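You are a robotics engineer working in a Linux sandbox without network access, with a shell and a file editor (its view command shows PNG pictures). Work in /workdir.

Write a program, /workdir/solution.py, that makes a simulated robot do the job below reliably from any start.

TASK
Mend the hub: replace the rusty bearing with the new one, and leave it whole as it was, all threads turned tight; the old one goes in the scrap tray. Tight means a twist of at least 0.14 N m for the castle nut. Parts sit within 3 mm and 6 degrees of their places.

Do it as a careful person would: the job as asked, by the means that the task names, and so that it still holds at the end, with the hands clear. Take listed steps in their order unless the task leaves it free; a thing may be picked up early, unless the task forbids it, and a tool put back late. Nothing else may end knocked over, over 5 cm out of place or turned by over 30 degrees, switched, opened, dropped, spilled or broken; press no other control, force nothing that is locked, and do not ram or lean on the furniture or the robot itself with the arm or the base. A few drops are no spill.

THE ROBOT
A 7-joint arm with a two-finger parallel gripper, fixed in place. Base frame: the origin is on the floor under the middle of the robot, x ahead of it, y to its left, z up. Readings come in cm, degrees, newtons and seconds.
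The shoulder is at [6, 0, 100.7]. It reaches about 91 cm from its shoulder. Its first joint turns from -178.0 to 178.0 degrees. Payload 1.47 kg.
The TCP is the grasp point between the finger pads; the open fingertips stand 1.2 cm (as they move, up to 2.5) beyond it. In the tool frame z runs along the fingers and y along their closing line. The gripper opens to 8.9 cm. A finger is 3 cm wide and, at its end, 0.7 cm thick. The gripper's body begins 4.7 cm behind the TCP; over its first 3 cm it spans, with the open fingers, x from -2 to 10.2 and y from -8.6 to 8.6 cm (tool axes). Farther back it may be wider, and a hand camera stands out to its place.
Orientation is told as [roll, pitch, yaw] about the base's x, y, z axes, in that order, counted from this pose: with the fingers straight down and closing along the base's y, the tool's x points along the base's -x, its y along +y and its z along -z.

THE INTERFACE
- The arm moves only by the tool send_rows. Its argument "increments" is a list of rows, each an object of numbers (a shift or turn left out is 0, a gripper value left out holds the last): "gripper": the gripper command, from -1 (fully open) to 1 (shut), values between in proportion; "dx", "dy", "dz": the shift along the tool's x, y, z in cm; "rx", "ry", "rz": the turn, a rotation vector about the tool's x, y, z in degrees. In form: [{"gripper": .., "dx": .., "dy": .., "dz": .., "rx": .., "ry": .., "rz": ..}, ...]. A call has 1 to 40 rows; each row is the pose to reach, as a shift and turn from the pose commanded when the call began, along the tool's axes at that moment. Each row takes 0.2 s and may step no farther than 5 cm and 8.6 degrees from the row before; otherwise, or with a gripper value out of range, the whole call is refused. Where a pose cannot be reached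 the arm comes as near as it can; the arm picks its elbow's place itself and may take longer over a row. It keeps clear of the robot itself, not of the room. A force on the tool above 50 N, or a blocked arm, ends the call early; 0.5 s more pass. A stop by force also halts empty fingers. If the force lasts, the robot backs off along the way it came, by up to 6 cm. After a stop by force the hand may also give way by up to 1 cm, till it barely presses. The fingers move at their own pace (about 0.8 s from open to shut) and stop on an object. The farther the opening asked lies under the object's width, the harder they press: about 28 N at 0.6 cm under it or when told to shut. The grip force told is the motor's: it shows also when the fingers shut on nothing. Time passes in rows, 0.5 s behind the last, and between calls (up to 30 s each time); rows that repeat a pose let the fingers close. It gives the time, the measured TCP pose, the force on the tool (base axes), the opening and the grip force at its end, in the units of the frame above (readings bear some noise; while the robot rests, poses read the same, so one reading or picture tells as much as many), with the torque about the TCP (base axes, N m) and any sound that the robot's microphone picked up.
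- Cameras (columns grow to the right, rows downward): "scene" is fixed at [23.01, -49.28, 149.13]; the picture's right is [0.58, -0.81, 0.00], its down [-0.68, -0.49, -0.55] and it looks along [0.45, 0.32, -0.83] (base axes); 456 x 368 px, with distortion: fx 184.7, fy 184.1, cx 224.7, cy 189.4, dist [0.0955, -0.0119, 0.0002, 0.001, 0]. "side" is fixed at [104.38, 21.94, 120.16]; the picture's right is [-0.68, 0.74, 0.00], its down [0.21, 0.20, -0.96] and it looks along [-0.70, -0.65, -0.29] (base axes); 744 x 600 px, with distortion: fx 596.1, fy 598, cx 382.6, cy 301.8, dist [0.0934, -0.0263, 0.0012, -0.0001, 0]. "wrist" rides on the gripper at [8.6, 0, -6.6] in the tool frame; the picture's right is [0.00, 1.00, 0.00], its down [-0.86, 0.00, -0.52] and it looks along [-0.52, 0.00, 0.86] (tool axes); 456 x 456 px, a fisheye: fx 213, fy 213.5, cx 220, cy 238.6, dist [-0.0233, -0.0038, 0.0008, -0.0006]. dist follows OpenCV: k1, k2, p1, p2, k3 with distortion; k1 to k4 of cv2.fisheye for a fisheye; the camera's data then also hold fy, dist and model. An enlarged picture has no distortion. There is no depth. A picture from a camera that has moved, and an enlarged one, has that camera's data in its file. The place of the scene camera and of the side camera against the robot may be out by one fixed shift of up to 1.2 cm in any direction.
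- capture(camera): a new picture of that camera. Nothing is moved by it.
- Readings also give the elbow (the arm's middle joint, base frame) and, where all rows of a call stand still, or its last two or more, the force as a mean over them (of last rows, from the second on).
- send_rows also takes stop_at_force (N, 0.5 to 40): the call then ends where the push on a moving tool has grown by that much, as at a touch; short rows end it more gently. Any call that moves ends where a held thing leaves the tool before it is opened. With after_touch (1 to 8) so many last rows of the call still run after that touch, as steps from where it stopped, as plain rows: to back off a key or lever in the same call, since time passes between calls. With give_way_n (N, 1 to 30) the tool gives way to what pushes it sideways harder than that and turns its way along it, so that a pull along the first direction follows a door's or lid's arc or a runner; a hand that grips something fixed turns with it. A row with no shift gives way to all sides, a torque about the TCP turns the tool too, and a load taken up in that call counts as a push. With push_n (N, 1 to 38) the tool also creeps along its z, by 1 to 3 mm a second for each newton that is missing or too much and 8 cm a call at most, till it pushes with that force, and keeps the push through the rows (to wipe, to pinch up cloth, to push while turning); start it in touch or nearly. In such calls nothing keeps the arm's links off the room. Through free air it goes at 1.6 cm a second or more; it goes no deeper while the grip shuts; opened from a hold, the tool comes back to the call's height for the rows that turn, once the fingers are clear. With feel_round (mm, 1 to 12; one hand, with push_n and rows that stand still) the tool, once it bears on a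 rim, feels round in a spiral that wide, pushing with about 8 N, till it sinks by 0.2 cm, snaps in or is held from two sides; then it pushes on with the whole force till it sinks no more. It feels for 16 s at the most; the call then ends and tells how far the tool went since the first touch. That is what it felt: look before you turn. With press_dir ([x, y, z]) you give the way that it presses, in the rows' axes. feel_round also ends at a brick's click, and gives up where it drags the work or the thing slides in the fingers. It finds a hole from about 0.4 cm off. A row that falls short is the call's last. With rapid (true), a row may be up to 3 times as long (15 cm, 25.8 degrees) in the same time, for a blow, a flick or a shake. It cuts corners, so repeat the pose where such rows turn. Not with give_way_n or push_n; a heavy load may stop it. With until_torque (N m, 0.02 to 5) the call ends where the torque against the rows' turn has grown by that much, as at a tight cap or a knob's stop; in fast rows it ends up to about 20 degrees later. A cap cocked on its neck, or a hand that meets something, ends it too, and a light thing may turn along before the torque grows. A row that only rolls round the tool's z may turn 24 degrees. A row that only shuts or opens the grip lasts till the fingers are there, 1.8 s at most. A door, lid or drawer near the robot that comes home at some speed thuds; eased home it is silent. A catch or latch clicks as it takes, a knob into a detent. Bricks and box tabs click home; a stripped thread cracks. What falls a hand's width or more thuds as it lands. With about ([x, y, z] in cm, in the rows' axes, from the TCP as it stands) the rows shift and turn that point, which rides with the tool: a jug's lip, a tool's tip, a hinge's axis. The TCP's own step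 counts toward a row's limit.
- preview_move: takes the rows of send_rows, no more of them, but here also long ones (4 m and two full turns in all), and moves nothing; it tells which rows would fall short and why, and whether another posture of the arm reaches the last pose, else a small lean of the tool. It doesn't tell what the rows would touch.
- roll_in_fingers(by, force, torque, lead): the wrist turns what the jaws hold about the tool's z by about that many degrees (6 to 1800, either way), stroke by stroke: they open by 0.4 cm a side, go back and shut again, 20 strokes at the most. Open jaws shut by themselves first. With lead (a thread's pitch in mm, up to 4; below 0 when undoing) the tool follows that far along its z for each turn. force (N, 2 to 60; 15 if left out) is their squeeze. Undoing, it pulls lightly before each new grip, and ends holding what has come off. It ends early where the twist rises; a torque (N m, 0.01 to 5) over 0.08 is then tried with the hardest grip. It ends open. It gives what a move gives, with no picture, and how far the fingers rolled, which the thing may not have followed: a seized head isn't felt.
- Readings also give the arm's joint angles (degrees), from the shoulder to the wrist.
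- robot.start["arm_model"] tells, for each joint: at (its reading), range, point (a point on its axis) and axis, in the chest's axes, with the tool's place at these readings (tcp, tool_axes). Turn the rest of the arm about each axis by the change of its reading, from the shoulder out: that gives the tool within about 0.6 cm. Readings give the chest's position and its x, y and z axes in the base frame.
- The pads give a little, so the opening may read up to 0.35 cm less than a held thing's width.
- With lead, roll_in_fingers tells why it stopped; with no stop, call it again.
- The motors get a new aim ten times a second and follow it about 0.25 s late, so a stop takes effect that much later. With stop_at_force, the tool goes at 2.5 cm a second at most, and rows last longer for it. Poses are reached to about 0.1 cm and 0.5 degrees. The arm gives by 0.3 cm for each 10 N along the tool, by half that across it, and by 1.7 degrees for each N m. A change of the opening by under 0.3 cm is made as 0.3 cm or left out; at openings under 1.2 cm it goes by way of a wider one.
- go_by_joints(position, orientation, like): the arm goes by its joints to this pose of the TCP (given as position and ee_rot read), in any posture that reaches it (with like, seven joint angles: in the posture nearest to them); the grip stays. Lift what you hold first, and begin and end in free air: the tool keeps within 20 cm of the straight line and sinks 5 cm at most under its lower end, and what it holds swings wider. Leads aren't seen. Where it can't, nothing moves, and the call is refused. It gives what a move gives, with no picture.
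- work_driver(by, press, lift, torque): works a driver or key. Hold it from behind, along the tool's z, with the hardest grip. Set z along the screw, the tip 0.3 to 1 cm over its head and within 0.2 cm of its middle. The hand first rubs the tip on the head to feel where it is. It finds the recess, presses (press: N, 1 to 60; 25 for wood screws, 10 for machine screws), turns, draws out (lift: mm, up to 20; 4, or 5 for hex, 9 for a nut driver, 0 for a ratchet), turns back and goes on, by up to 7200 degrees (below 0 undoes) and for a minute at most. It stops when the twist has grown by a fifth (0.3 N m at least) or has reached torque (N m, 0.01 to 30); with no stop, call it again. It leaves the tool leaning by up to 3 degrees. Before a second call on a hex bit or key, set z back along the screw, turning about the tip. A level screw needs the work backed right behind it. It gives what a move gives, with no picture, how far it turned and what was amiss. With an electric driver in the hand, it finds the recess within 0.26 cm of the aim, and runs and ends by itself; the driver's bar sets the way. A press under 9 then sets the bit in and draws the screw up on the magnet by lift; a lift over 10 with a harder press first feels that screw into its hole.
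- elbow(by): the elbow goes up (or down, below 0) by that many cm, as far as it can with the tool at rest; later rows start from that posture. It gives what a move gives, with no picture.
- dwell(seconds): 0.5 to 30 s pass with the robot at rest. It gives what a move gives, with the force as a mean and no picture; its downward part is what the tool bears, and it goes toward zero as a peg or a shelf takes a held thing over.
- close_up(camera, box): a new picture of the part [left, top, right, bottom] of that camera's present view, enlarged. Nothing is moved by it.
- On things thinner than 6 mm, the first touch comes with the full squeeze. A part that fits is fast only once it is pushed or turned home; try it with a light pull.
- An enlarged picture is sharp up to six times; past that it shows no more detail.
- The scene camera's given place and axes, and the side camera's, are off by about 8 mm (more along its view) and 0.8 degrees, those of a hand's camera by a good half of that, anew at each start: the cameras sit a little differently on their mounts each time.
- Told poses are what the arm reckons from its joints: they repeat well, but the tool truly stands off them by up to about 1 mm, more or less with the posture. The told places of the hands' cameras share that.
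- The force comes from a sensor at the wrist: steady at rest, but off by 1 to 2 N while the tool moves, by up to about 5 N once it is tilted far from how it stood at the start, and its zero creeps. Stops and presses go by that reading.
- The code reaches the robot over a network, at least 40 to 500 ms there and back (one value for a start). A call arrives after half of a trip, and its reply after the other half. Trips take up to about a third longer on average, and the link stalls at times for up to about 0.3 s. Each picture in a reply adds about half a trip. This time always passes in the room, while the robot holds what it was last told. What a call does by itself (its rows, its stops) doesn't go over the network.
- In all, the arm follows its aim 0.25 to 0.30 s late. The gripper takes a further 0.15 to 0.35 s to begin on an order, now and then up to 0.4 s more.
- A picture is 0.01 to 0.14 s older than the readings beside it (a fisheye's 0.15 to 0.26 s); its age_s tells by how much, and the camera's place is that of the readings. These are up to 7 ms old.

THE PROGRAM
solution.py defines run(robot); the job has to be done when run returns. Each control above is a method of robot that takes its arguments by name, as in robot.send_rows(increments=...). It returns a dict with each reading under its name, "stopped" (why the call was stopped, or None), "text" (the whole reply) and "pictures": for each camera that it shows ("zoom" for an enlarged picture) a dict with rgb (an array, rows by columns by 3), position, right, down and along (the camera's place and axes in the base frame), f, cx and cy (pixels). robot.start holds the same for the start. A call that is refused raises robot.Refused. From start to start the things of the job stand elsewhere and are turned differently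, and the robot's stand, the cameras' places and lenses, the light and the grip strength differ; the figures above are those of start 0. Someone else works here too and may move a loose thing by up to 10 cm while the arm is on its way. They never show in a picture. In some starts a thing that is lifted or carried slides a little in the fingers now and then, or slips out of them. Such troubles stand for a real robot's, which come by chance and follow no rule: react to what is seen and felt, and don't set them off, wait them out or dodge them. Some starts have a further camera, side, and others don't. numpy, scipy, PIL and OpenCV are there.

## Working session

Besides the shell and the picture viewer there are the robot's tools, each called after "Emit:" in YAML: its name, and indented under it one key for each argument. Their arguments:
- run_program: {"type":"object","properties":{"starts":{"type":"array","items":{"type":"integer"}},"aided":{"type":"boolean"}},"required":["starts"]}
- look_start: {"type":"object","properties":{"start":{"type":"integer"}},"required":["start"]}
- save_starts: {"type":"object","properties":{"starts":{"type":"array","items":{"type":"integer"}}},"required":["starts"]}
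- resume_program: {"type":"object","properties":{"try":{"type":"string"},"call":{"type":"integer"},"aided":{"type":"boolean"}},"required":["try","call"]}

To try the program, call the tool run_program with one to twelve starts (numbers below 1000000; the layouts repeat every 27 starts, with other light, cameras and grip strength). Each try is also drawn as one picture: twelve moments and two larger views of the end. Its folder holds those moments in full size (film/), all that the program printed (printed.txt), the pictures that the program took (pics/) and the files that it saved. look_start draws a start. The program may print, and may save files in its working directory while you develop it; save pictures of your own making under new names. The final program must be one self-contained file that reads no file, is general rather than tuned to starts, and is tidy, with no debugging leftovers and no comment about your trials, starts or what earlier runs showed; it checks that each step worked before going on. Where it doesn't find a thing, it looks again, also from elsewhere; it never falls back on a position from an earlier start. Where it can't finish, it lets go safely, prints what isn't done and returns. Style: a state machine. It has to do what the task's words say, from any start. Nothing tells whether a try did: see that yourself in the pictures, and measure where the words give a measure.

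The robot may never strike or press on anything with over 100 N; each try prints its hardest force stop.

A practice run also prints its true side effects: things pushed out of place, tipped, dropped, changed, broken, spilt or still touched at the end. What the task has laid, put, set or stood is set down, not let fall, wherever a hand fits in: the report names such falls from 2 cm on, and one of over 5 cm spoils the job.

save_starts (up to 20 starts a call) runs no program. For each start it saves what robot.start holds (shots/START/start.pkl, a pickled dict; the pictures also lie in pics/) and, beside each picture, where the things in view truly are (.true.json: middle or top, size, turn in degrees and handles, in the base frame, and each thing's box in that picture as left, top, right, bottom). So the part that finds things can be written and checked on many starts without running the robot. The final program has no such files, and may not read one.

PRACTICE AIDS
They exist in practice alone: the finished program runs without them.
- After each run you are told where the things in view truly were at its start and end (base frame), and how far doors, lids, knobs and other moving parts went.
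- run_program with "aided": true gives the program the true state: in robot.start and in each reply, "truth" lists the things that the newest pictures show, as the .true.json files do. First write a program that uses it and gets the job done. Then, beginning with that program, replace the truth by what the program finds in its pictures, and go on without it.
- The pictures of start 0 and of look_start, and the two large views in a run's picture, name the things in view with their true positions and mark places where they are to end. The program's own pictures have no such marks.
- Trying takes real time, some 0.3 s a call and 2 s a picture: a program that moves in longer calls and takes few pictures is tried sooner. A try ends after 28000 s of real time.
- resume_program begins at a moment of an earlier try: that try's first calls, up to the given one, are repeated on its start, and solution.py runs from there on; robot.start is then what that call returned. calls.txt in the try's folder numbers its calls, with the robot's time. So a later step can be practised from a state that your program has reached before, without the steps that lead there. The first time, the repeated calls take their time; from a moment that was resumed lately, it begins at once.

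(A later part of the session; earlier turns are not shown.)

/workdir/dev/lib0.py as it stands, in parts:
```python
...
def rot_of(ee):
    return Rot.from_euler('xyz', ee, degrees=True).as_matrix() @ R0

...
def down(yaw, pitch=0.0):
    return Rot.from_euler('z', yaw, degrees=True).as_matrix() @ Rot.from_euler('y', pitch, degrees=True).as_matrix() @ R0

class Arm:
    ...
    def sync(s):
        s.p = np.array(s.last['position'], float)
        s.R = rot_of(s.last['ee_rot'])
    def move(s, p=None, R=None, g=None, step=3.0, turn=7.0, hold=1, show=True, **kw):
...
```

Emit:
run_program:
  starts: [8]
  aided: true

```text
start 8: the program ran to its end; ended at 9 s after 11 calls; force stops 0; side effects: none; picture: runs/003_start8/film.png
truly, at the start (base frame, cm): new bearing middle [48.8, 1.0, 74.8], turned 144.0 degrees; flanged hub body middle [63.0, 20.0, 80.6], turned -90.0 degrees; dust cap middle [63.0, 20.0, 85.5], turned -90.0 degrees; scrap top [64.8, -10.7, 74.4], turned -63.0 degrees; copper head gasket middle [41.0, 44.0, 74.1], turned -80.0 degrees; finned cylinder middle [37.0, 10.0, 77.3], turned 0.0 degrees
truly, at the end (base frame, cm): new bearing middle [48.8, 1.0, 74.8], turned 144.0 degrees; flanged hub body middle [63.0, 20.0, 80.6], turned -90.0 degrees; dust cap middle [63.0, 20.0, 85.5], turned -90.0 degrees; scrap top [64.8, -10.7, 74.4], turned -63.0 degrees; leaflet middle [87.2, 7.8, 87.3], turned -90.0 degrees; finned cylinder middle [37.0, 10.0, 77.3], turned 0.0 degrees; scrap tray middle [64.8, -10.7, 75.5], turned -63.0 degrees; copper head gasket middle [41.0, 44.0, 74.1], turned -80.0 degrees
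['stopped', 'text', 't', 'position', 'ee_rot', 'wrist_force', 'wrist_torque', 'grip_width', 'finger_force', 'joint angles', 'elbow', 'chest position', 'chest axes', 'truth', 'pictures', 'arm_model']
3.94 times; it has an f, cx and cy of its own
{'position': array([ 20.7 ,  -2.13, 167.44]), 'right': array([ 0.2693, -0.9631,  0.    ]), 'down': array([-0.8485, -0.2373, -0.4731]), 'along': array([ 0.4556,  0.1274, -0.881 ]), 'f': 3173.1, 'cx': 754.2, 'cy': -179.3, 'age_s': 0.125, 'rgb': (603, 744, 3)}
MOVE [ 50.  20. 105.] {} -> t: 2.6 | position: [49.97, 19.95, 104.98] | ee_rot: [0.2, -9.8, 0.0] | wrist_force: [0.0, -0.1, 0.0] | wrist_torque: [0.0, -0.01, 0.0] | grip_width: 8.88 | finger_force: 0.1 | joint angles: [34.5, -6.6, -7.9, 113.0, -5.6, 64.7, -151.4] | elbow: [7.89, 0.4, 130.38] | joints allow a turn about the tool's z of: [330.0, -20.0] | chest position: [-0.01, 0.02, 100.7] | chest axes: [[1.0, 0.0, 0.0], [0.0, 1.0, 0.0], [0.0, 0.0, 1.0]]
[]
MOVE [ 62.  20. 108.] {} -> t: 4.8 | position: [62.0, 20.0, 108.01] | ee_rot: [0.0, -20.0, 0.1] | wrist_force: [-0.3, 0.1, 0.1] | wrist_torque: [-0.02, -0.05, -0.02] | grip_width: 8.88 | finger_force: 0.1 | joint angles: [31.0, 8.1, -9.7, 95.0, -6.9, 58.5, -155.8] | elbow: [14.4, 4.01, 129.0] | joints allow a turn about the tool's z of: [330.0, -20.0] | chest position: [-0.01, 0.02, 100.7] | chest axes: [[1.0, 0.0, 0.0], [0.0, 1.0, 0.0], [0.0, 0.0, 1.0]]
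1.65 times; it has an f, cx and cy of its own
{'position': array([ 51.59,  19.97, 111.26]), 'right': array([-0.0021,  1.    ,  0.0017]), 'down': array([ 0.6271, -0.    ,  0.7789]), 'along': array([ 0.7789,  0.0026, -0.6271]), 'f': 352.0, 'cx': 227.8, 'cy': 224.1, 'age_s': 0.229, 'rgb': (456, 456, 3)}
MOVE [63. 20. 95.] {} -> t: 8.0 | position: [62.92, 20.02, 94.96] | ee_rot: [-0.1, -0.1, 0.0] | wrist_force: [0.0, 0.1, 0.0] | wrist_torque: [0.0, -0.01, 0.01] | grip_width: 8.88 | finger_force: 0.0 | joint angles: [27.1, 27.2, -10.0, 83.7, 4.8, 69.4, -163.5] | elbow: [22.38, 7.42, 124.41] | joints allow a turn about the tool's z of: [360.0, -10.0] | chest position: [-0.01, 0.02, 100.7] | chest axes: [[1.0, 0.0, 0.0], [0.0, 1.0, 0.0], [0.0, 0.0, 1.0]]
```

```bash
cd /workdir; ls -R runs/003_start8 | head -60; cat runs/003_start8/calls.txt; cat runs/003_start8/pics/*zoom*.json
```

```text
runs/003_start8:
calls.txt
film
film.png
pics
printed.txt
solution.py

runs/003_start8/film:
00_0s.png
01_0s.png
02_0s.png
03_5s.png
04_5s.png
05_5s.png
06_5s.png
07_5s.png
08_5s.png
09_9s.png
10_9s.png
11_9s.png

runs/003_start8/pics:
000_scene.json
000_scene.png
000_side.json
000_side.png
000_wrist.json
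000_wrist.png
001_zoom.json
001_zoom.png
003_wrist.json
003_wrist.png
005_wrist.json
005_wrist.png
006_zoom.json
006_zoom.png
008_zoom.json
008_zoom.png
009_zoom.json
009_zoom.png
011_wrist.json
011_wrist.png
012_zoom.json
012_zoom.png
1 0.1 s close_up
2 2.6 s send_rows
3 2.8 s capture
4 4.8 s send_rows
5 5.0 s capture
6 5.4 s close_up
7 5.7 s close_up
8 5.9 s close_up
9 8.0 s send_rows
10 8.2 s capture
11 8.4 s close_up
{"position": [20.7, -2.13, 167.44], "right": [0.2693, -0.9631, 0.0], "down": [-0.8485, -0.2373, -0.4731], "along": [0.4556, 0.1274, -0.881], "f": 3173.1, "cx": 754.2, "cy": -179.3, "age_s": 0.125}{"position": [51.59, 19.97, 111.26], "right": [-0.0021, 1.0, 0.0017], "down": [0.6271, -0.0, 0.7789], "along": [0.7789, 0.0026, -0.6271], "f": 352.0, "cx": 227.8, "cy": 224.1, "age_s": 0.229}{"position": [51.58, 19.97, 111.26], "right": [-0.0021, 1.0, 0.0017], "down": [0.6271, -0.0001, 0.7789], "along": [0.7789, 0.0027, -0.6271], "f": 708.1, "cx": 420.6, "cy": 222.3, "age_s": 0.222}{"position": [51.58, 19.97, 111.26], "right": [-0.0021, 1.0, 0.0017], "down": [0.6271, -0.0, 0.7789], "along": [0.7789, 0.0027, -0.6271], "f": 708.1, "cx": 35.1, "cy": 222.3, "age_s": 0.215}{"position": [54.28, 20.0, 101.59], "right": [-0.0008, 1.0, 0.0002], "down": [0.8552, 0.0006, 0.5184], "along": [0.5184, 0.0005, -0.8552], "f": 632.0, "cx": 227.8, "cy": 257.9, "age_s": 0.245}
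```

View /workdir/runs/003_start8/pics/005_wrist.png

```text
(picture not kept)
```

View /workdir/runs/003_start8/pics/006_zoom.png

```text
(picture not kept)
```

View /workdir/runs/003_start8/pics/012_zoom.png

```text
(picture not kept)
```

View /workdir/runs/003_start8/film.png

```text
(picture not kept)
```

```bash
cd /workdir; cat dev/lib0.py > solution.py; cat >> solution.py <<'EOF'

def run(robot):
    a = Arm(robot)
    r = a.move([62, 8, 108], down(0, -10))
    r = robot.capture(camera='wrist')
    print(r['truth'])
    r = a.move([66, 8, 104], down(0, -20))
    r = robot.capture(camera='wrist')
    P = r['pictures']['wrist']
    for t in r['truth']: print(t)
    ims=[]
    for v in (170, 235):
        for u in (115, 175, 235, 295):
            r = robot.close_up(camera='wrist', box=[u-10, v, u+70, v+80])
            ims.append(r['pictures']['zoom']['rgb'])
    im=np.vstack([np.hstack(ims[:4]),np.hstack(ims[4:])])
    cv2.imwrite('leaf.png', im[::-1,::-1,::-1])
EOF
```

```text
(no output)
```

Emit:
run_program:
  starts: [8]
  aided: true

```text
start 8: the program ran to its end; ended at 7 s after 12 calls; force stops 0; side effects: none; picture: runs/004_start8/film.png
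truly, at the start (base frame, cm): new bearing middle [48.8, 1.0, 74.8], turned 144.0 degrees; flanged hub body middle [63.0, 20.0, 80.6], turned -90.0 degrees; dust cap middle [63.0, 20.0, 85.5], turned -90.0 degrees; scrap top [64.8, -10.7, 74.4], turned -63.0 degrees; copper head gasket middle [41.0, 44.0, 74.1], turned -80.0 degrees; finned cylinder middle [37.0, 10.0, 77.3], turned 0.0 degrees
truly, at the end (base frame, cm): new bearing middle [48.8, 1.0, 74.8], turned 144.0 degrees; flanged hub body middle [63.0, 20.0, 80.6], turned -90.0 degrees; dust cap middle [63.0, 20.0, 85.5], turned -90.0 degrees; scrap top [64.8, -10.7, 74.4], turned -63.0 degrees; leaflet middle [87.2, 7.8, 87.3], turned -90.0 degrees; scrap tray middle [64.8, -10.7, 75.5], turned -63.0 degrees; finned cylinder middle [37.0, 10.0, 77.3], turned 0.0 degrees
 finger_force: 0.1 | joint angles: [22.2, 9.4, -15.2, 90.1, 1.4, 71.1, -172.8] | elbow: [15.59, 2.4, 128.78] | joints allow a turn about the tool's z of: [350.0, 0.0] | chest position: [-0.01, 0.02, 100.7] | chest axes: [[1.0, 0.0, 0.0], [0.0, 1.0, 0.0], [0.0, 0.0, 1.0]]
[{'name': 'new bearing', 'centre': [48.8, 1.0, 74.8], 'size': [4.6, 4.6, 1.6], 'yaw': 144.0, 'tilt': 0, 'foot_top_z': [74.0, 75.6]}, {'name': 'flanged hub body', 'centre': [63.0, 20.0, 80.6], 'size': [12.4, 12.4, 6.5], 'yaw': -90.0, 'tilt': 0, 'foot_top_z': [77.4, 83.9]}, {'name': 'dust cap', 'centre': [63.0, 20.0, 85.5], 'size': [5.5, 5.3, 4.4], 'yaw': -90.0, 'tilt': 0, 'foot_top_z': [83.3, 87.7]}, {'name': 'scrap', 'top': [64.8, -10.7, 74.4], 'size': [12.4, 10.4], 'yaw': -63.0}, {'name': 'leaflet', 'centre': [87.2, 7.8, 87.3], 'size': [42.0, 19.3, 26.5], 'yaw': -90.0, 'tilt': 0, 'foot_top_z': [74.0, 100.5]}, {'name': 'scrap tray', 'centre': [64.8, -10.7, 75.5],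 'size': [13.0, 11.0, 3.0], 'yaw': -63.0, 'tilt': 0, 'foot_top_z': [74.0, 77.0]}, {'name': 'finned cylinder', 'centre': [37.0, 10.0, 77.3], 'size': [11.4, 8.9, 6.6], 'yaw': 0.0, 'tilt': 0, 'foot_top_z': [74.0, 80.6]}]
MOVE [ 66.   8. 104.] {} -> t: 4.8 | position: [65.93, 7.94, 103.99] | ee_rot: [0.2, -20.0, -0.1] | wrist_force: [0.0, -0.2, -0.1] | wrist_torque: [0.02, -0.01, 0.01] | grip_width: 8.88 | finger_force: 0.1 | joint angles: [22.1, 9.9, -14.9, 99.9, 0.0, 50.7, -172.0] | elbow: [15.8, 2.51, 128.7] | joints allow a turn about the tool's z of: [360.0, 0.0] | chest position: [-0.01, 0.02, 100.7] | chest axes: [[1.0, 0.0, 0.0], [0.0, 1.0, 0.0], [0.0, 0.0, 1.0]]
{'name': 'new bearing', 'centre': [48.8, 1.0, 74.8], 'size': [4.6, 4.6, 1.6], 'yaw': 144.0, 'tilt': 0, 'foot_top_z': [74.0, 75.6]}
{'name': 'flanged hub body', 'centre': [63.0, 20.0, 80.6], 'size': [12.4, 12.4, 6.5], 'yaw': -90.0, 'tilt': 0, 'foot_top_z': [77.4, 83.9]}
{'name': 'dust cap', 'centre': [63.0, 20.0, 85.5], 'size': [5.5, 5.3, 4.4], 'yaw': -90.0, 'tilt': 0, 'foot_top_z': [83.3, 87.7]}
{'name': 'scrap', 'top': [64.8, -10.7, 74.4], 'size': [12.4, 10.4], 'yaw': -63.0}
{'name': 'leaflet', 'centre': [87.2, 7.8, 87.3], 'size': [42.0, 19.3, 26.5], 'yaw': -90.0, 'tilt': 0, 'foot_top_z': [74.0, 100.5]}
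{'name': 'scrap tray', 'centre': [64.8, -10.7, 75.5], 'size': [13.0, 11.0, 3.0], 'yaw': -63.0, 'tilt': 0, 'foot_top_z': [74.0, 77.0]}
{'name': 'finned cylinder', 'centre': [37.0, 10.0, 77.3], 'size': [11.4, 8.9, 6.6], 'yaw': 0.0, 'tilt': 0, 'foot_top_z': [74.0, 80.6]}
```

View /workdir/runs/004_start8/leaf.png

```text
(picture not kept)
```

```bash
cd /workdir; cat >> dev/lib0.py <<'EOF'

def G(w):
    return float(np.clip(1 - 2 * w / 8.9, -1, 1))

def brief(r):
    return f"t {r['t']} pos {r['position']} rot {r['ee_rot']} F {r['wrist_force']} T {r['wrist_torque']} w {r['grip_width']} ff {r['finger_force']} stop {r['stopped']}"

def cam_tool():
    return np.array([8.6, 0, -6.6])

def zoom_at(robot, a, pt, half=3.5, name=None):
    R = rot_of(a.last['ee_rot']); p = np.array(a.last['position'])
    c = p + R @ cam_tool()
    right = R @ np.array([0, 1., 0]); dn = R @ np.array([-0.8552, 0, -0.5183]); al = R @ np.array([-0.5183, 0, 0.8552])
    d = np.array(pt) - c
    x, y, z = d @ right, d @ dn, d @ al
    th = math.atan2(math.hypot(x, y), z); ph = math.atan2(y, x)
    u, v = 224 + 213 * th * math.cos(ph), 232 + 213 * th * math.sin(ph)
    h = max(38, 213 * half / np.linalg.norm(d))
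    r = robot.close_up(camera='wrist', box=[int(u - h), int(v - h), int(u + h), int(v + h)])
    return r

def sheet(ims, name, n=4):
    ims = [cv2.resize(i, (456, 456)) for i in ims]
    while len(ims) % n: ims.append(np.zeros_like(ims[0]))
    cv2.imwrite(name, np.vstack([np.hstack(ims[i:i + n]) for i in range(0, len(ims), n)])[:, :, ::-1])
EOF
cat dev/lib0.py > solution.py; cat >> solution.py <<'EOF'

def run(robot):
    a = Arm(robot)
    Y = -40
    ims=[]
    a.move([50, 24, 95], down(Y), show=False)
    for w in (8.9, 7, 6, 5, 4, 3, 2, 0):
        a.move([50, 24, 77.2], down(Y), g=G(w), hold=4, show=False)
        r = a.move([50, 24, 73], step=0.12, stop_at_force=3, show=False)
        print(w, brief(r))
        a.move([50, 24, 77.2], down(Y), show=False)
    a.move([50, 24, 95], down(Y), g=-1, show=False)
    a.move([63, 20, 95], down(Y), show=False)
    r = a.move([63, 20, 87.0], down(Y), g=G(7), show=False); print(brief(r))
    r = a.move(g=1, hold=5); 
    r = a.move([63, 20, 90.0], step=0.2)
    r = a.move([63, 20, 96.0], step=1)
    r = zoom_at(robot, a, [63,20,84]); ims.append(r['pictures']['zoom']['rgb'])
    for t in r['truth']: print(t)
    a.move([63, 36, 96.0])
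    a.move([63, 36, 80.0])
    r = a.move([63, 36, 76], step=0.12, stop_at_force=3)
    a.move(g=G(7), hold=4)
    a.move([63, 36, 92.0], g=G(7))
    a.move([63, 20, 92.0], g=-1)
    r = zoom_at(robot, a, [63,20,84]); ims.append(r['pictures']['zoom']['rgb'])
    for t in r['truth']: print(t)
    a.move([63, 20, 90.0], down(Y,-35))
    r = zoom_at(robot, a, [63,20,85]); ims.append(r['pictures']['zoom']['rgb'])
    a.move([63, 20, 92.0], down(Y))
    a.move(np.array([63, 20, 92.0])+down(Y)@np.array([-7,0,0]), down(Y))
    r = zoom_at(robot, a, [63,20,85]); ims.append(r['pictures']['zoom']['rgb'])
    sheet(ims,'s.png')
EOF
```

```text
(no output)
```

Emit:
run_program:
  starts: [8]
  aided: true

```text
start 8: the program ran to its end; ended at 90 s after 44 calls; force stops 0; side effects: none; picture: runs/005_start8/film.png
truly, at the start (base frame, cm): new bearing middle [48.8, 1.0, 74.8], turned 144.0 degrees; flanged hub body middle [63.0, 20.0, 80.6], turned -90.0 degrees; dust cap middle [63.0, 20.0, 85.5], turned -90.0 degrees; scrap top [64.8, -10.7, 74.4], turned -63.0 degrees; copper head gasket middle [41.0, 44.0, 74.1], turned -80.0 degrees; finned cylinder middle [37.0, 10.0, 77.3], turned 0.0 degrees
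truly, at the end (base frame, cm): new bearing middle [48.8, 1.0, 74.8], turned 144.0 degrees; flanged hub body middle [62.9, 19.9, 80.6], turned -90.0 degrees; outer bearing middle [63.0, 20.0, 84.0], turned -90.0 degrees; spindle washer middle [63.0, 20.0, 85.0], turned -90.0 degrees; toothed lock washer middle [63.0, 20.0, 85.3], turned -90.0 degrees; castle nut middle [63.0, 20.0, 86.3], turned -90.0 degrees; dust cap middle [63.0, 36.0, 76.2], turned -90.0 degrees; scrap top [64.8, -10.7, 74.4], turned -63.0 degrees; leaflet middle [87.2, 7.8, 87.3], turned -90.0 degrees; scrap tray middle [64.8, -10.7, 75.5], turned -63.0 degrees; finned cylinder middle [37.0, 10.0, 77.3], turned 0.0 degrees; copper head gasket middle [41.0, 44.0, 74.1], turned -80.0 degrees
 [63.0, 20.0, 85.0], 'size': [3.9, 3.7, 0.3], 'yaw': -90.0, 'tilt': 0, 'foot_top_z': [84.9, 85.2]}
{'name': 'toothed lock washer', 'centre': [63.0, 20.0, 85.3], 'size': [3.2, 3.0, 0.2], 'yaw': -90.0, 'tilt': 0, 'foot_top_z': [85.2, 85.4]}
{'name': 'castle nut', 'centre': [63.0, 20.0, 86.3], 'size': [2.4, 2.8, 1.6], 'yaw': -90.0, 'tilt': 0, 'foot_top_z': [85.5, 87.1]}
{'name': 'dust cap', 'centre': [63.0, 36.0, 76.2], 'size': [5.5, 5.3, 4.4], 'yaw': -90.0, 'tilt': 0, 'foot_top_z': [74.0, 78.4]}
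{'name': 'scrap', 'top': [64.8, -10.7, 74.4], 'size': [12.4, 10.4], 'yaw': -63.0}
{'name': 'leaflet', 'centre': [87.2, 7.8, 87.3], 'size': [42.0, 19.3, 26.5], 'yaw': -90.0, 'tilt': 0, 'foot_top_z': [74.0, 100.5]}
{'name': 'finned cylinder', 'centre': [37.0, 10.0, 77.3], 'size': [11.4, 8.9, 6.6], 'yaw': 0.0, 'tilt': 0, 'foot_top_z': [74.0, 80.6]}
{'name': 'scrap tray', 'centre': [64.8, -10.7, 75.5], 'size': [13.0, 11.0, 3.0], 'yaw': -63.0, 'tilt': 0, 'foot_top_z': [74.0, 77.0]}
{'name': 'copper head gasket', 'centre': [41.0, 44.0, 74.1], 'size': [8.3, 8.3, 0.2], 'yaw': -80.0, 'tilt': 0, 'foot_top_z': [74.0, 74.1]}
MOVE [63. 20. 90.] {} -> t: 85.9 | position: [62.93, 20.09, 89.98] | ee_rot: [0.1, -35.0, -40.2] | wrist_force: [0.1, 0.1, 0.2] | wrist_torque: [0.0, 0.02, -0.01] | grip_width: 8.88 | finger_force: 0.0 | joint angles: [43.8, 23.1, -17.5, 106.3, -38.0, 44.3, -85.4] | elbow: [18.71, 10.0, 125.72] | joints allow a turn about the tool's z of: [320.0, -90.0] | chest position: [-0.01, 0.02, 100.7] | chest axes: [[1.0, 0.0, 0.0], [0.0, 1.0, 0.0], [0.0, 0.0, 1.0]]
MOVE [63. 20. 92.] {} -> t: 88.1 | position: [62.9, 20.01, 92.04] | ee_rot: [0.1, -0.3, -40.1] | wrist_force: [0.3, -0.1, 0.4] | wrist_torque: [0.01, 0.04, 0.01] | grip_width: 8.88 | finger_force: 0.1 | joint angles: [22.7, 27.8, -4.2, 87.3, 2.0, 64.7, -121.7] | elbow: [22.98, 6.7, 124.19] | joints allow a turn about the tool's z of: [320.0, -60.0] | chest position: [-0.01, 0.02, 100.7] | chest axes: [[1.0, 0.0, 0.0], [0.0, 1.0, 0.0], [0.0, 0.0, 1.0]]
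MOVE [68.36 15.5  92.  ] {} -> t: 89.7 | position: [68.25, 15.49, 91.93] | ee_rot: [0.1, -0.2, -40.1] | wrist_force: [-0.2, 0.0, 0.0] | wrist_torque: [0.0, -0.02, 0.01] | grip_width: 8.88 | finger_force: 0.1 | joint angles: [17.2, 36.6, -4.6, 73.7, 2.8, 69.6, -127.4] | elbow: [26.81, 5.98, 121.1] | joints allow a turn about the tool's z of: [320.0, -50.0] | chest position: [-0.01, 0.02, 100.7] | chest axes: [[1.0, 0.0, 0.0], [0.0, 1.0, 0.0], [0.0, 0.0, 1.0]]
```

```bash
cd /workdir; sed -e 's/| joint angles.*//' runs/005_start8/printed.txt | cut -c1-260; tail -12 runs/005_start8/calls.txt
```

```text
8.9 t 9.6 pos [50.01, 24.06, 75.22] rot [0.0, -0.3, -40.0] F [0.1, 0.2, 0.1] T [-0.04, 0.01, 0.0] w 8.88 ff 0.1 stop stopped in row 19: the force on the tool changed by as much as was asked; the commanded pose now lies on the row's line, as far along as the to
7 t 16.7 pos [50.02, 23.92, 75.85] rot [0.0, 0.4, -40.0] F [-0.2, 0.2, 0.3] T [-0.01, -0.05, 0.01] w 7.0 ff 0.1 stop stopped in row 14: the force on the tool changed by as much as was asked; the commanded pose now lies on the row's line, as far along as the to
6 t 23.0 pos [49.96, 24.02, 76.09] rot [0.0, -0.2, -39.9] F [-0.2, -0.3, 0.5] T [0.03, -0.01, 0.01] w 6.0 ff 0.1 stop stopped in row 12: the force on the tool changed by as much as was asked; the commanded pose now lies on the row's line, as far along as the t
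5 t 29.1 pos [50.02, 24.0, 76.29] rot [0.2, 0.1, -39.9] F [0.0, -0.2, 0.7] T [-0.01, 0.01, 0.01] w 5.0 ff 0.2 stop stopped in row 10: the force on the tool changed by as much as was asked; the commanded pose now lies on the row's line, as far along as the tool
4 t 34.9 pos [49.98, 23.98, 76.42] rot [-0.4, 0.0, -40.5] F [-0.1, 0.0, 0.4] T [-0.01, -0.02, 0.01] w 4.0 ff 0.2 stop stopped in row 9: the force on the tool changed by as much as was asked; the commanded pose now lies on the row's line, as far along as the to
3 t 40.6 pos [50.04, 24.06, 76.48] rot [0.2, 0.1, -39.9] F [-0.1, 0.2, 0.3] T [-0.03, 0.0, 0.0] w 3.0 ff 0.1 stop stopped in row 9: the force on the tool changed by as much as was asked; the commanded pose now lies on the row's line, as far along as the tool g
2 t 46.2 pos [49.98, 23.97, 76.53] rot [-0.1, -0.3, -39.9] F [0.3, 0.2, 0.5] T [-0.03, 0.06, 0.01] w 2.0 ff 0.0 stop stopped in row 8: the force on the tool changed by as much as was asked; the commanded pose now lies on the row's line, as far along as the too
0 t 52.1 pos [50.0, 23.99, 76.44] rot [0.2, 0.1, -39.9] F [-0.4, -0.1, 0.7] T [-0.02, -0.02, -0.01] w 0.0 ff 22.6 stop stopped in row 10: the force on the tool changed by as much as was asked; the commanded pose now lies on the row's line, as far along as the 
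t 58.8 pos [62.99, 19.96, 86.91] rot [-0.2, 0.3, -39.9] F [0.1, 0.1, -0.1] T [-0.03, 0.01, 0.0] w 7.0 ff 0.1 stop None
MOVE [63. 20. 87.] {} -> t: 61.4 | position: [63.0, 19.98, 86.96] | ee_rot: [-0.2, 0.3, -39.9] | wrist_force: [0.2, -0.2, 0.2] | mean force: [0.09, -0.06, 0.1] | wrist_torque: [0.01, 0.04, 0.0] | grip_width: 5.36 | finger_force: 27.1 
MOVE [63. 20. 90.] {} -> t: 65.3 | position: [63.07, 19.96, 89.93] | ee_rot: [-0.2, 0.2, -39.9] | wrist_force: [0.0, 0.2, -0.1] | wrist_torque: [-0.03, 0.01, 0.0] | grip_width: 5.36 | finger_force: 27.9 
MOVE [63. 20. 96.] {} -> t: 67.4 | position: [63.03, 19.98, 95.97] | ee_rot: [-0.1, 0.2, -39.9] | wrist_force: [0.0, -0.3, -0.5] | wrist_torque: [0.04, -0.01, 0.0] | grip_width: 5.36 | finger_force: 28.1 
{'name': 'new bearing', 'centre': [48.8, 1.0, 74.8], 'size': [4.6, 4.6, 1.6], 'yaw': 144.0, 'tilt': 0, 'foot_top_z': [74.0, 75.6]}
{'name': 'flanged hub body', 'centre': [62.9, 19.9, 80.6], 'size': [12.4, 12.4, 6.5], 'yaw': -90.0, 'tilt': 0, 'foot_top_z': [77.4, 83.9]}
{'name': 'outer bearing', 'centre': [63.0, 20.0, 84.0], 'size': [4.0, 4.0, 1.7], 'yaw': -90.0, 'tilt': 0, 'foot_top_z': [83.2, 84.9]}
{'name': 'spindle washer', 'centre': [63.0, 20.0, 85.0], 'size': [3.9, 3.7, 0.3], 'yaw': -90.0, 'tilt': 0, 'foot_top_z': [84.9, 85.2]}
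{'name': 'toothed lock washer', 'centre': [63.0, 20.0, 85.3], 'size': [3.2, 3.0, 0.2], 'yaw': -90.0, 'tilt': 0, 'foot_top_z': [85.2, 85.4]}
{'name': 'castle nut', 'centre': [63.0, 20.0, 86.3], 'size': [2.4, 2.8, 1.6], 'yaw': -90.0, 'tilt': 0, 'foot_top_z': [85.5, 87.1]}
{'name': 'dust cap', 'centre': [63.0, 20.0, 94.5], 'size': [5.5, 5.3, 4.4], 'yaw': -90.0, 'tilt': 0, 'foot_top_z': [92.3, 96.7]}
{'name': 'scrap', 'top': [64.8, -10.7, 74.4], 'size': [12.4, 10.4], 'yaw': -63.0}
{'name': 'leaflet', 'centre': [87.2, 7.8, 87.3], 'size': [42.0, 19.3, 26.5], 'yaw': -90.0, 'tilt': 0, 'foot_top_z': [74.0, 100.5]}
{'name': 'finned cylinder', 'centre': [37.0, 10.0, 77.3], 'size': [11.4, 8.9, 6.6], 'yaw': 0.0, 'tilt': 0, 'foot_top_z': [74.0, 80.6]}
{'name': 'scrap tray', 'centre': [64.8, -10.7, 75.5], 'size': [13.0, 11.0, 3.0], 'yaw': -63.0, 'tilt': 0, 'foot_top_z': [74.0, 77.0]}
{'name': 'copper head gasket', 'centre': [41.0, 44.0, 74.1], 'size': [8.3, 8.3, 0.2], 'yaw': -80.0, 'tilt': 0, 'foot_top_z': [74.0, 74.1]}
MOVE [63. 36. 96.] {} -> t: 69.8 | position: [63.04, 36.0, 95.91] | ee_rot: [-0.2, 0.3, -39.9] | wrist_force: [0.0, -0.2, -0.5] | wrist_torque: [0.02, 0.01, 0.0] | grip_width: 5.36 | finger_force: 27.6 
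MOVE [63. 36. 80.] {} -> t: 72.0 | position: [62.98, 35.97, 79.9] | ee_rot: [-0.2, 0.2, -39.9] | wrist_force: [-0.1, 0.1, -0.6] | wrist_torque: [-0.03, -0.01, 0.01] | grip_width: 5.36 | finger_force: 27.1 
MOVE [63. 36. 76.] {'stop_at_force': 3} -> t: 77.3 | position: [62.99, 35.95, 77.65] | ee_rot: [-0.2, 0.2, -39.9] | wrist_force: [-0.1, 0.0, 0.4] | wrist_torque: [0.01, -0.03, 0.0] | grip_width: 5.36 | finger_force: 27.1 
MOVE [62.99 35.95 77.65] {} -> t: 79.5 | position: [62.99, 35.95, 77.65] | ee_rot: [-0.2, 0.2, -39.9] | wrist_force: [0.3, -0.2, -0.1] | mean force: [0.0, -0.04, 0.23] | wrist_torque: [0.03, 0.04, 0.0] | grip_width: 6.96 | finger_force: 0.1 
MOVE [63. 36. 92.] {} -> t: 81.4 | position: [62.97, 36.06, 91.99] | ee_rot: [-0.1, 0.2, -39.9] | wrist_force: [0.0, 0.3, -0.1] | wrist_torque: [-0.04, 0.01, 0.0] | grip_width: 6.96 | finger_force: 0.1 
MOVE [63. 20. 92.] {} -> t: 83.5 | position: [62.93, 19.97, 91.93] | ee_rot: [-0.1, 0.3, -39.9] | wrist_force: [0.0, -0.1, 0.1] | wrist_torque: [0.01, 0.01, 0.01] | grip_width: 8.88 | finger_force: 0.0 
{'name': 'new bearing', 'centre': [48.8, 1.0, 74.8], 'size': [4.6, 4.6, 1.6], 'yaw': 144.0, 'tilt': 0, 'foot_top_z': [74.0, 75.6]}
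{'name': 'flanged hub body', 'centre': [62.9, 19.9, 80.6], 'size': [12.4, 12.4, 6.5], 'yaw': -90.0, 'tilt': 0, 'foot_top_z': [77.4, 83.9]}
{'name': 'outer bearing', 'centre': [63.0, 20.0, 84.0], 'size': [4.0, 4.0, 1.7], 'yaw': -90.0, 'tilt': 0, 'foot_top_z': [83.2, 84.9]}
{'name': 'spindle washer', 'centre': [63.0, 20.0, 85.0], 'size': [3.9, 3.7, 0.3], 'yaw': -90.0, 'tilt': 0, 'foot_top_z': [84.9, 85.2]}
{'name': 'toothed lock washer', 'centre': [63.0, 20.0, 85.3], 'size': [3.2, 3.0, 0.2], 'yaw': -90.0, 'tilt': 0, 'foot_top_z': [85.2, 85.4]}
{'name': 'castle nut', 'centre': [63.0, 20.0, 86.3], 'size': [2.4, 2.8, 1.6], 'yaw': -90.0, 'tilt': 0, 'foot_top_z': [85.5, 87.1]}
{'name': 'dust cap', 'centre': [63.0, 36.0, 76.2], 'size': [5.5, 5.3, 4.4], 'yaw': -90.0, 'tilt': 0, 'foot_top_z': [74.0, 78.4]}
{'name': 'scrap', 'top': [64.8, -10.7, 74.4], 'size': [12.4, 10.4], 'yaw': -63.0}
{'name': 'leaflet', 'centre': [87.2, 7.8, 87.3], 'size': [42.0, 19.3, 26.5], 'yaw': -90.0, 'tilt': 0, 'foot_top_z': [74.0, 100.5]}
{'name': 'finned cylinder', 'centre': [37.0, 10.0, 77.3], 'size': [11.4, 8.9, 6.6], 'yaw': 0.0, 'tilt': 0, 'foot_top_z': [74.0, 80.6]}
{'name': 'scrap tray', 'centre': [64.8, -10.7, 75.5], 'size': [13.0, 11.0, 3.0], 'yaw': -63.0, 'tilt': 0, 'foot_top_z': [74.0, 77.0]}
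{'name': 'copper head gasket', 'centre': [41.0, 44.0, 74.1], 'size': [8.3, 8.3, 0.2], 'yaw': -80.0, 'tilt': 0, 'foot_top_z': [74.0, 74.1]}
MOVE [63. 20. 90.] {} -> t: 85.9 | position: [62.93, 20.09, 89.98] | ee_rot: [0.1, -35.0, -40.2] | wrist_force: [0.1, 0.1, 0.2] | wrist_torque: [0.0, 0.02, -0.01] | grip_width: 8.88 | finger_force: 0.0 
MOVE [63. 20. 92.] {} -> t: 88.1 | position: [62.9, 20.01, 92.04] | ee_rot: [0.1, -0.3, -40.1] | wrist_force: [0.3, -0.1, 0.4] | wrist_torque: [0.01, 0.04, 0.01] | grip_width: 8.88 | finger_force: 0.1 
MOVE [68.36 15.5  92.  ] {} -> t: 89.7 | position: [68.25, 15.49, 91.93] | ee_rot: [0.1, -0.2, -40.1] | wrist_force: [-0.2, 0.0, 0.0] | wrist_torque: [0.0, -0.02, 0.01] | grip_width: 8.88 | finger_force: 0.1 
33 69.8 s send_rows
34 72.0 s send_rows
35 77.3 s send_rows
36 79.5 s send_rows
37 81.4 s send_rows
38 83.5 s send_rows
39 83.7 s close_up
40 85.9 s send_rows
41 86.1 s close_up
42 88.1 s send_rows
43 89.7 s send_rows
44 89.9 s close_up
```

View /workdir/runs/005_start8/s.png

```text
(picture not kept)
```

```bash
cd /workdir; cat >> dev/lib0.py <<'EOF'

def txt(r):
    import re
    t = r['text'].replace('\n', ' | ')
    t = re.sub(r'\| chest position[^|]*\| chest axes[^|]*', '', t)
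    t = re.sub(r'\| elbow[^|]*', '', t)
    return t

def truth(r, *names):
    for t in r['truth']:
        if not names or any(n in t['name'] for n in names):
            print('   T', t['name'], t.get('centre', t.get('top')), t['size'], t.get('yaw'), t.get('tilt'), t.get('foot_top_z'))
EOF
sed -i "s/s.last\['text'\].replace('\\\\n', ' | '))/txt(s.last))/" dev/lib0.py; grep -n "MOVE" dev/lib0.py
cat dev/lib0.py > solution.py; cat >> solution.py <<'EOF'

def run(robot):
    a = Arm(robot)
    Y = -60
    ims=[]
    a.move([63, 20, 92], down(Y), g=G(4), show=False)
    a.move([63, 20, 88.3], down(Y), step=1)
    for k in range(6):
        a.last = r = robot.roll_in_fingers(by=-720, force=30, torque=0.5, lead=-1.5)
        a.sync()
        print(txt(r))
        r = zoom_at(robot, a, [63,20,86]); ims.append(r['pictures']['zoom']['rgb'])
        truth(r, 'nut', 'washer')
        if r is not None and a.last['finger_force']>5: break
    sheet(ims,'s.png')
EOF
```

```text
41:            if show: print('MOVE', np.round(p, 2), kw, '->', txt(s.last))
```

Emit:
resume_program:
  try: "005_start8"
  call: 38
  aided: true

```text
start 8: the program ran to its end; ended at 297 s after 10 calls; force stops 0; side effects: th nut is still touched; picture: runs/006_start8/film.png
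truly, at the start (base frame, cm): new bearing middle [48.8, 1.0, 74.8], turned 144.0 degrees; flanged hub body middle [63.0, 20.0, 80.6], turned -90.0 degrees; dust cap middle [63.0, 20.0, 85.5], turned -90.0 degrees; scrap top [64.8, -10.7, 74.4], turned -63.0 degrees; copper head gasket middle [41.0, 44.0, 74.1], turned -80.0 degrees; finned cylinder middle [37.0, 10.0, 77.3], turned 0.0 degrees
truly, at the end (base frame, cm): new bearing middle [48.8, 1.0, 74.8], turned 144.0 degrees; flanged hub body middle [62.9, 19.9, 80.6], turned -90.0 degrees; outer bearing middle [63.0, 20.0, 84.0], turned -90.0 degrees; spindle washer middle [63.0, 20.0, 85.0], turned -90.0 degrees; toothed lock washer middle [63.0, 20.0, 85.3], turned -90.0 degrees; castle nut middle [63.0, 20.0, 87.7], turned 169.0 degrees; dust cap middle [63.0, 36.0, 76.2], turned -90.0 degrees; scrap top [64.8, -10.7, 74.4], turned -63.0 degrees; leaflet middle [87.2, 7.8, 87.3], turned -90.0 degrees; finned cylinder middle [37.0, 10.0, 77.3], turned 0.0 degrees; scrap tray middle [64.8, -10.7, 75.5], turned -63.0 degrees; copper head gasket middle [41.0, 44.0, 74.1], turned -80.0 degrees
.  20.  88.3] {} -> t: 86.9 | position: [63.03, 20.01, 88.3] | ee_rot: [0.1, -0.2, -60.3] | wrist_force: [-0.2, 0.2, 0.2] | wrist_torque: [-0.02, -0.04, 0.0] | grip_width: 4.0 | finger_force: 0.1 | joint angles: [25.2, 30.3, -7.3, 90.0, 4.1, 59.9, -102.8] | joints allow a turn about the tool's z of: [300.0, -80.0] 
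t: 150.2 | position: [62.97, 19.99, 88.57] | ee_rot: [0.9, -0.1, -60.5] | wrist_force: [-0.3, 0.1, 0.1] | mean force: [-0.24, -0.18, -0.12] | wrist_torque: [-0.02, -0.05, -0.01] | grip_width: 3.72 | finger_force: 0.1 | joint angles: [8.0, 30.0, 14.1, 90.9, -8.1, 59.3, -95.1] | fingers rolled: -720.0 | strokes: 5
   T spindle washer [63.0, 20.0, 85.0] [3.9, 3.7, 0.3] -90.0 0 [84.9, 85.2]
   T toothed lock washer [63.0, 20.0, 85.3] [3.2, 3.0, 0.2] -90.0 0 [85.2, 85.4]
   T castle nut [63.0, 20.0, 86.6] [2.4, 2.8, 1.6] -90.0 0 [85.8, 87.4]
t: 215.7 | position: [62.96, 19.99, 88.92] | ee_rot: [0.8, 0.1, -60.7] | wrist_force: [-0.6, -0.4, 0.2] | mean force: [-0.45, -0.4, 0.02] | wrist_torque: [0.06, -0.09, 0.0] | grip_width: 3.72 | finger_force: 0.1 | joint angles: [2.8, 30.7, 20.7, 90.4, -11.7, 60.3, -92.8] | fingers rolled: -720.0 | strokes: 5
   T spindle washer [63.0, 20.0, 85.0] [3.9, 3.7, 0.3] -90.0 0 [84.9, 85.2]
   T toothed lock washer [63.0, 20.0, 85.3] [3.2, 3.0, 0.2] -90.0 0 [85.2, 85.4]
   T castle nut [63.0, 20.0, 86.9] [2.4, 2.8, 1.6] -91.0 0 [86.1, 87.7]
t: 278.2 | position: [62.98, 19.98, 89.19] | ee_rot: [1.0, 0.3, -60.9] | wrist_force: [-0.6, -0.7, 0.2] | mean force: [-0.3, -0.6, -0.01] | wrist_torque: [0.1, -0.09, 0.0] | grip_width: 3.72 | finger_force: 0.1 | joint angles: [1.2, 30.7, 22.6, 90.4, -12.6, 60.5, -92.1] | fingers rolled: -720.0 | strokes: 5
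   T spindle washer [63.0, 20.0, 85.0] [3.9, 3.7, 0.3] -90.0 0 [84.9, 85.2]
   T toothed lock washer [63.0, 20.0, 85.3] [3.2, 3.0, 0.2] -90.0 0 [85.2, 85.4]
   T castle nut [63.0, 20.0, 87.2] [2.4, 2.8, 1.6] -91.0 0 [86.4, 88.0]
t: 296.8 | position: [63.0, 19.99, 89.75] | ee_rot: [0.3, -0.7, 19.4] | wrist_force: [-0.2, -0.5, -0.2] | wrist_torque: [0.07, -0.04, 0.0] | grip_width: 2.4 | finger_force: 27.9 | joint angles: [-9.4, 34.1, 37.0, 88.9, -21.8, 63.7, -167.0] | fingers rolled: -260.0 | strokes: 2 | stopped: it has come off its thread and is still held
   T spindle washer [63.0, 20.0, 85.0] [3.9, 3.7, 0.3] -90.0 0 [84.9, 85.2]
   T toothed lock washer [63.0, 20.0, 85.3] [3.2, 3.0, 0.2] -90.0 0 [85.2, 85.4]
   T castle nut [63.0, 20.0, 87.7] [2.4, 2.8, 1.6] 169.0 2 [86.9, 88.6]
```

View /workdir/runs/006_start8/s.png

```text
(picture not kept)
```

```bash
cd /workdir; cat runs/006_start8/calls.txt | tail -14
```

```text
35 77.3 s send_rows
36 79.5 s send_rows
37 81.4 s send_rows
38 83.5 s send_rows
39 85.2 s send_rows
40 86.9 s send_rows
41 150.2 s roll_in_fingers
42 150.4 s close_up
43 215.7 s roll_in_fingers
44 215.8 s close_up
45 278.2 s roll_in_fingers
46 278.4 s close_up
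47 296.8 s roll_in_fingers
48 297.0 s close_up
```

```bash
cd /workdir; cat dev/lib0.py > solution.py; cat >> solution.py <<'EOF'

def run(robot):
    a = Arm(robot)
    a.g = 1
    ims=[]
    a.move(a.p+[0,0,3], step=0.5)
    Y=-60
    a.move([63, 20, 93], down(Y))
    r = zoom_at(robot, a, [63,20,88]); ims.append(r['pictures']['zoom']['rgb']); truth(r,'nut')
    a.move([51, 24, 93], down(Y))
    a.move([51, 24, 78], down(Y))
    a.move([51, 24, 75], step=0.12, stop_at_force=3)
    a.move(g=G(4), hold=4)
    r = zoom_at(robot, a, [51,24,75]); ims.append(r['pictures']['zoom']['rgb']); truth(r,'nut')
    a.move([51, 24, 93], down(Y))
    a.move([63, 20, 93], down(Y), g=G(0), hold=4)
    r = zoom_at(robot, a, [63,20,86]); ims.append(r['pictures']['zoom']['rgb'])
    a.move([63, 20, 90.5])
    a.move([63, 20, 88], step=0.12, stop_at_force=3)
    Y=-90
    a.move([63, 20, 93], down(Y), g=G(7), hold=4)
    r = zoom_at(robot, a, [63,20,86]); ims.append(r['pictures']['zoom']['rgb'])
    a.move([63, 20, 82.5], step=1)
    a.move(g=1, hold=4)
    r = zoom_at(robot, a, [63,20,83]); ims.append(r['pictures']['zoom']['rgb']); truth(r,'hub','bear','wash')
    for z in (83.5, 86, 90, 94):
        a.move([63, 20, z], step=0.3, stop_at_force=25)
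        r = robot.dwell(seconds=0.5); print(txt(r))
        r = zoom_at(robot, a, [63,20,z+1]); ims.append(r['pictures']['zoom']['rgb']); truth(r,'hub','bear','wash')
    sheet(ims,'s.png')
EOF
```

```text
(no output)
```

Emit:
resume_program:
  try: "006_start8"
  call: 47
  aided: true

```text
start 8: the program ran to its end; ended at 347 s after 30 calls; force stops 0; side effects: th hub is still touched; picture: runs/007_start8/film.png
truly, at the start (base frame, cm): new bearing middle [48.8, 1.0, 74.8], turned 144.0 degrees; flanged hub body middle [63.0, 20.0, 80.6], turned -90.0 degrees; dust cap middle [63.0, 20.0, 85.5], turned -90.0 degrees; scrap top [64.8, -10.7, 74.4], turned -63.0 degrees; copper head gasket middle [41.0, 44.0, 74.1], turned -80.0 degrees; finned cylinder middle [37.0, 10.0, 77.3], turned 0.0 degrees
truly, at the end (base frame, cm): new bearing middle [48.8, 1.0, 74.8], turned 144.0 degrees; flanged hub body middle [63.0, 19.9, 89.6], turned -90.0 degrees; outer bearing middle [63.0, 20.0, 93.0], turned -89.0 degrees; spindle washer middle [63.0, 20.0, 94.0], turned -89.0 degrees; toothed lock washer middle [63.0, 20.0, 94.2], turned -89.0 degrees; castle nut middle [51.0, 24.0, 74.8], turned 90.0 degrees; dust cap middle [63.0, 36.0, 76.2], turned -90.0 degrees; rusty bearing middle [63.0, 19.9, 78.2], turned -90.0 degrees; scrap top [64.8, -10.7, 74.4], turned -63.0 degrees; leaflet middle [87.2, 7.8, 87.3], turned -90.0 degrees; finned cylinder middle [37.0, 10.0, 77.3], turned 0.0 degrees; scrap tray middle [64.8, -10.7, 75.5], turned -63.0 degrees; copper head gasket middle [41.0, 44.0, 74.1], turned -80.0 degrees
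 grip_width: 5.36 | finger_force: 28.4 | joint angles: [4.6, 32.6, 18.2, 91.8, -11.5, 57.0, -63.4] 
   T new bearing [48.8, 1.0, 74.8] [4.6, 4.6, 1.6] 144.0 0 [74.0, 75.6]
   T flanged hub body [63.0, 19.9, 81.6] [12.4, 12.4, 6.5] -90.0 0 [78.4, 84.9]
   T outer bearing [63.0, 20.0, 85.0] [4.0, 4.0, 1.7] -89.0 0 [84.2, 85.9]
   T spindle washer [63.0, 20.0, 86.0] [3.9, 3.7, 0.3] -89.0 0 [85.9, 86.2]
   T toothed lock washer [63.0, 20.0, 86.3] [3.2, 3.0, 0.2] -89.0 0 [86.2, 86.4]
MOVE [63. 20. 90.] {'stop_at_force': 25} -> t: 340.5 | position: [62.96, 19.95, 89.98] | ee_rot: [0.3, 0.2, -90.2] | wrist_force: [-0.4, -0.9, -5.7] | wrist_torque: [0.12, -0.05, 0.01] | grip_width: 5.36 | finger_force: 28.1 | joint angles: [4.4, 30.0, 18.8, 89.2, -10.5, 62.2, -64.1] | joints allow a turn about the tool's z of: [260.0, -120.0] 
t: 341.7 | position: [62.97, 19.95, 89.96] | ee_rot: [0.3, 0.2, -90.2] | wrist_force: [-0.3, -0.9, -6.0] | mean force: [-0.15, -0.73, -5.74] | wrist_torque: [0.13, -0.06, 0.01] | grip_width: 5.36 | finger_force: 27.8 | joint angles: [4.4, 30.0, 18.8, 89.1, -10.5, 62.2, -64.1] 
   T new bearing [48.8, 1.0, 74.8] [4.6, 4.6, 1.6] 144.0 0 [74.0, 75.6]
   T flanged hub body [63.0, 19.9, 85.6] [12.4, 12.4, 6.5] -90.0 0 [82.3, 88.9]
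   T outer bearing [63.0, 20.0, 89.0] [4.0, 4.0, 1.7] -89.0 0 [88.1, 89.9]
   T spindle washer [63.0, 20.0, 90.0] [3.9, 3.7, 0.3] -89.0 0 [89.8, 90.2]
   T toothed lock washer [63.0, 20.0, 90.2] [3.2, 3.0, 0.2] -89.0 0 [90.1, 90.4]
MOVE [63. 20. 94.] {'stop_at_force': 25} -> t: 345.7 | position: [62.96, 19.96, 93.95] | ee_rot: [0.3, 0.2, -90.2] | wrist_force: [-0.5, -1.0, -6.2] | wrist_torque: [0.15, -0.07, 0.01] | grip_width: 5.36 | finger_force: 28.2 | joint angles: [4.4, 28.2, 19.3, 85.2, -9.7, 67.9, -64.6] | joints allow a turn about the tool's z of: [250.0, -120.0] 
t: 346.9 | position: [62.96, 19.95, 93.95] | ee_rot: [0.3, 0.2, -90.3] | wrist_force: [-0.3, -0.6, -5.9] | mean force: [-0.15, -0.79, -5.97] | wrist_torque: [0.08, -0.05, 0.01] | grip_width: 5.36 | finger_force: 27.9 | joint angles: [4.4, 28.2, 19.3, 85.2, -9.7, 67.9, -64.6] 
   T new bearing [48.8, 1.0, 74.8] [4.6, 4.6, 1.6] 144.0 0 [74.0, 75.6]
   T flanged hub body [63.0, 19.9, 89.6] [12.4, 12.4, 6.5] -90.0 0 [86.3, 92.9]
   T outer bearing [63.0, 20.0, 93.0] [4.0, 4.0, 1.7] -89.0 0 [92.1, 93.9]
   T spindle washer [63.0, 20.0, 94.0] [3.9, 3.7, 0.3] -89.0 0 [93.8, 94.2]
   T toothed lock washer [63.0, 20.0, 94.2] [3.2, 3.0, 0.2] -89.0 0 [94.1, 94.4]
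```

View /workdir/runs/007_start8/s.png

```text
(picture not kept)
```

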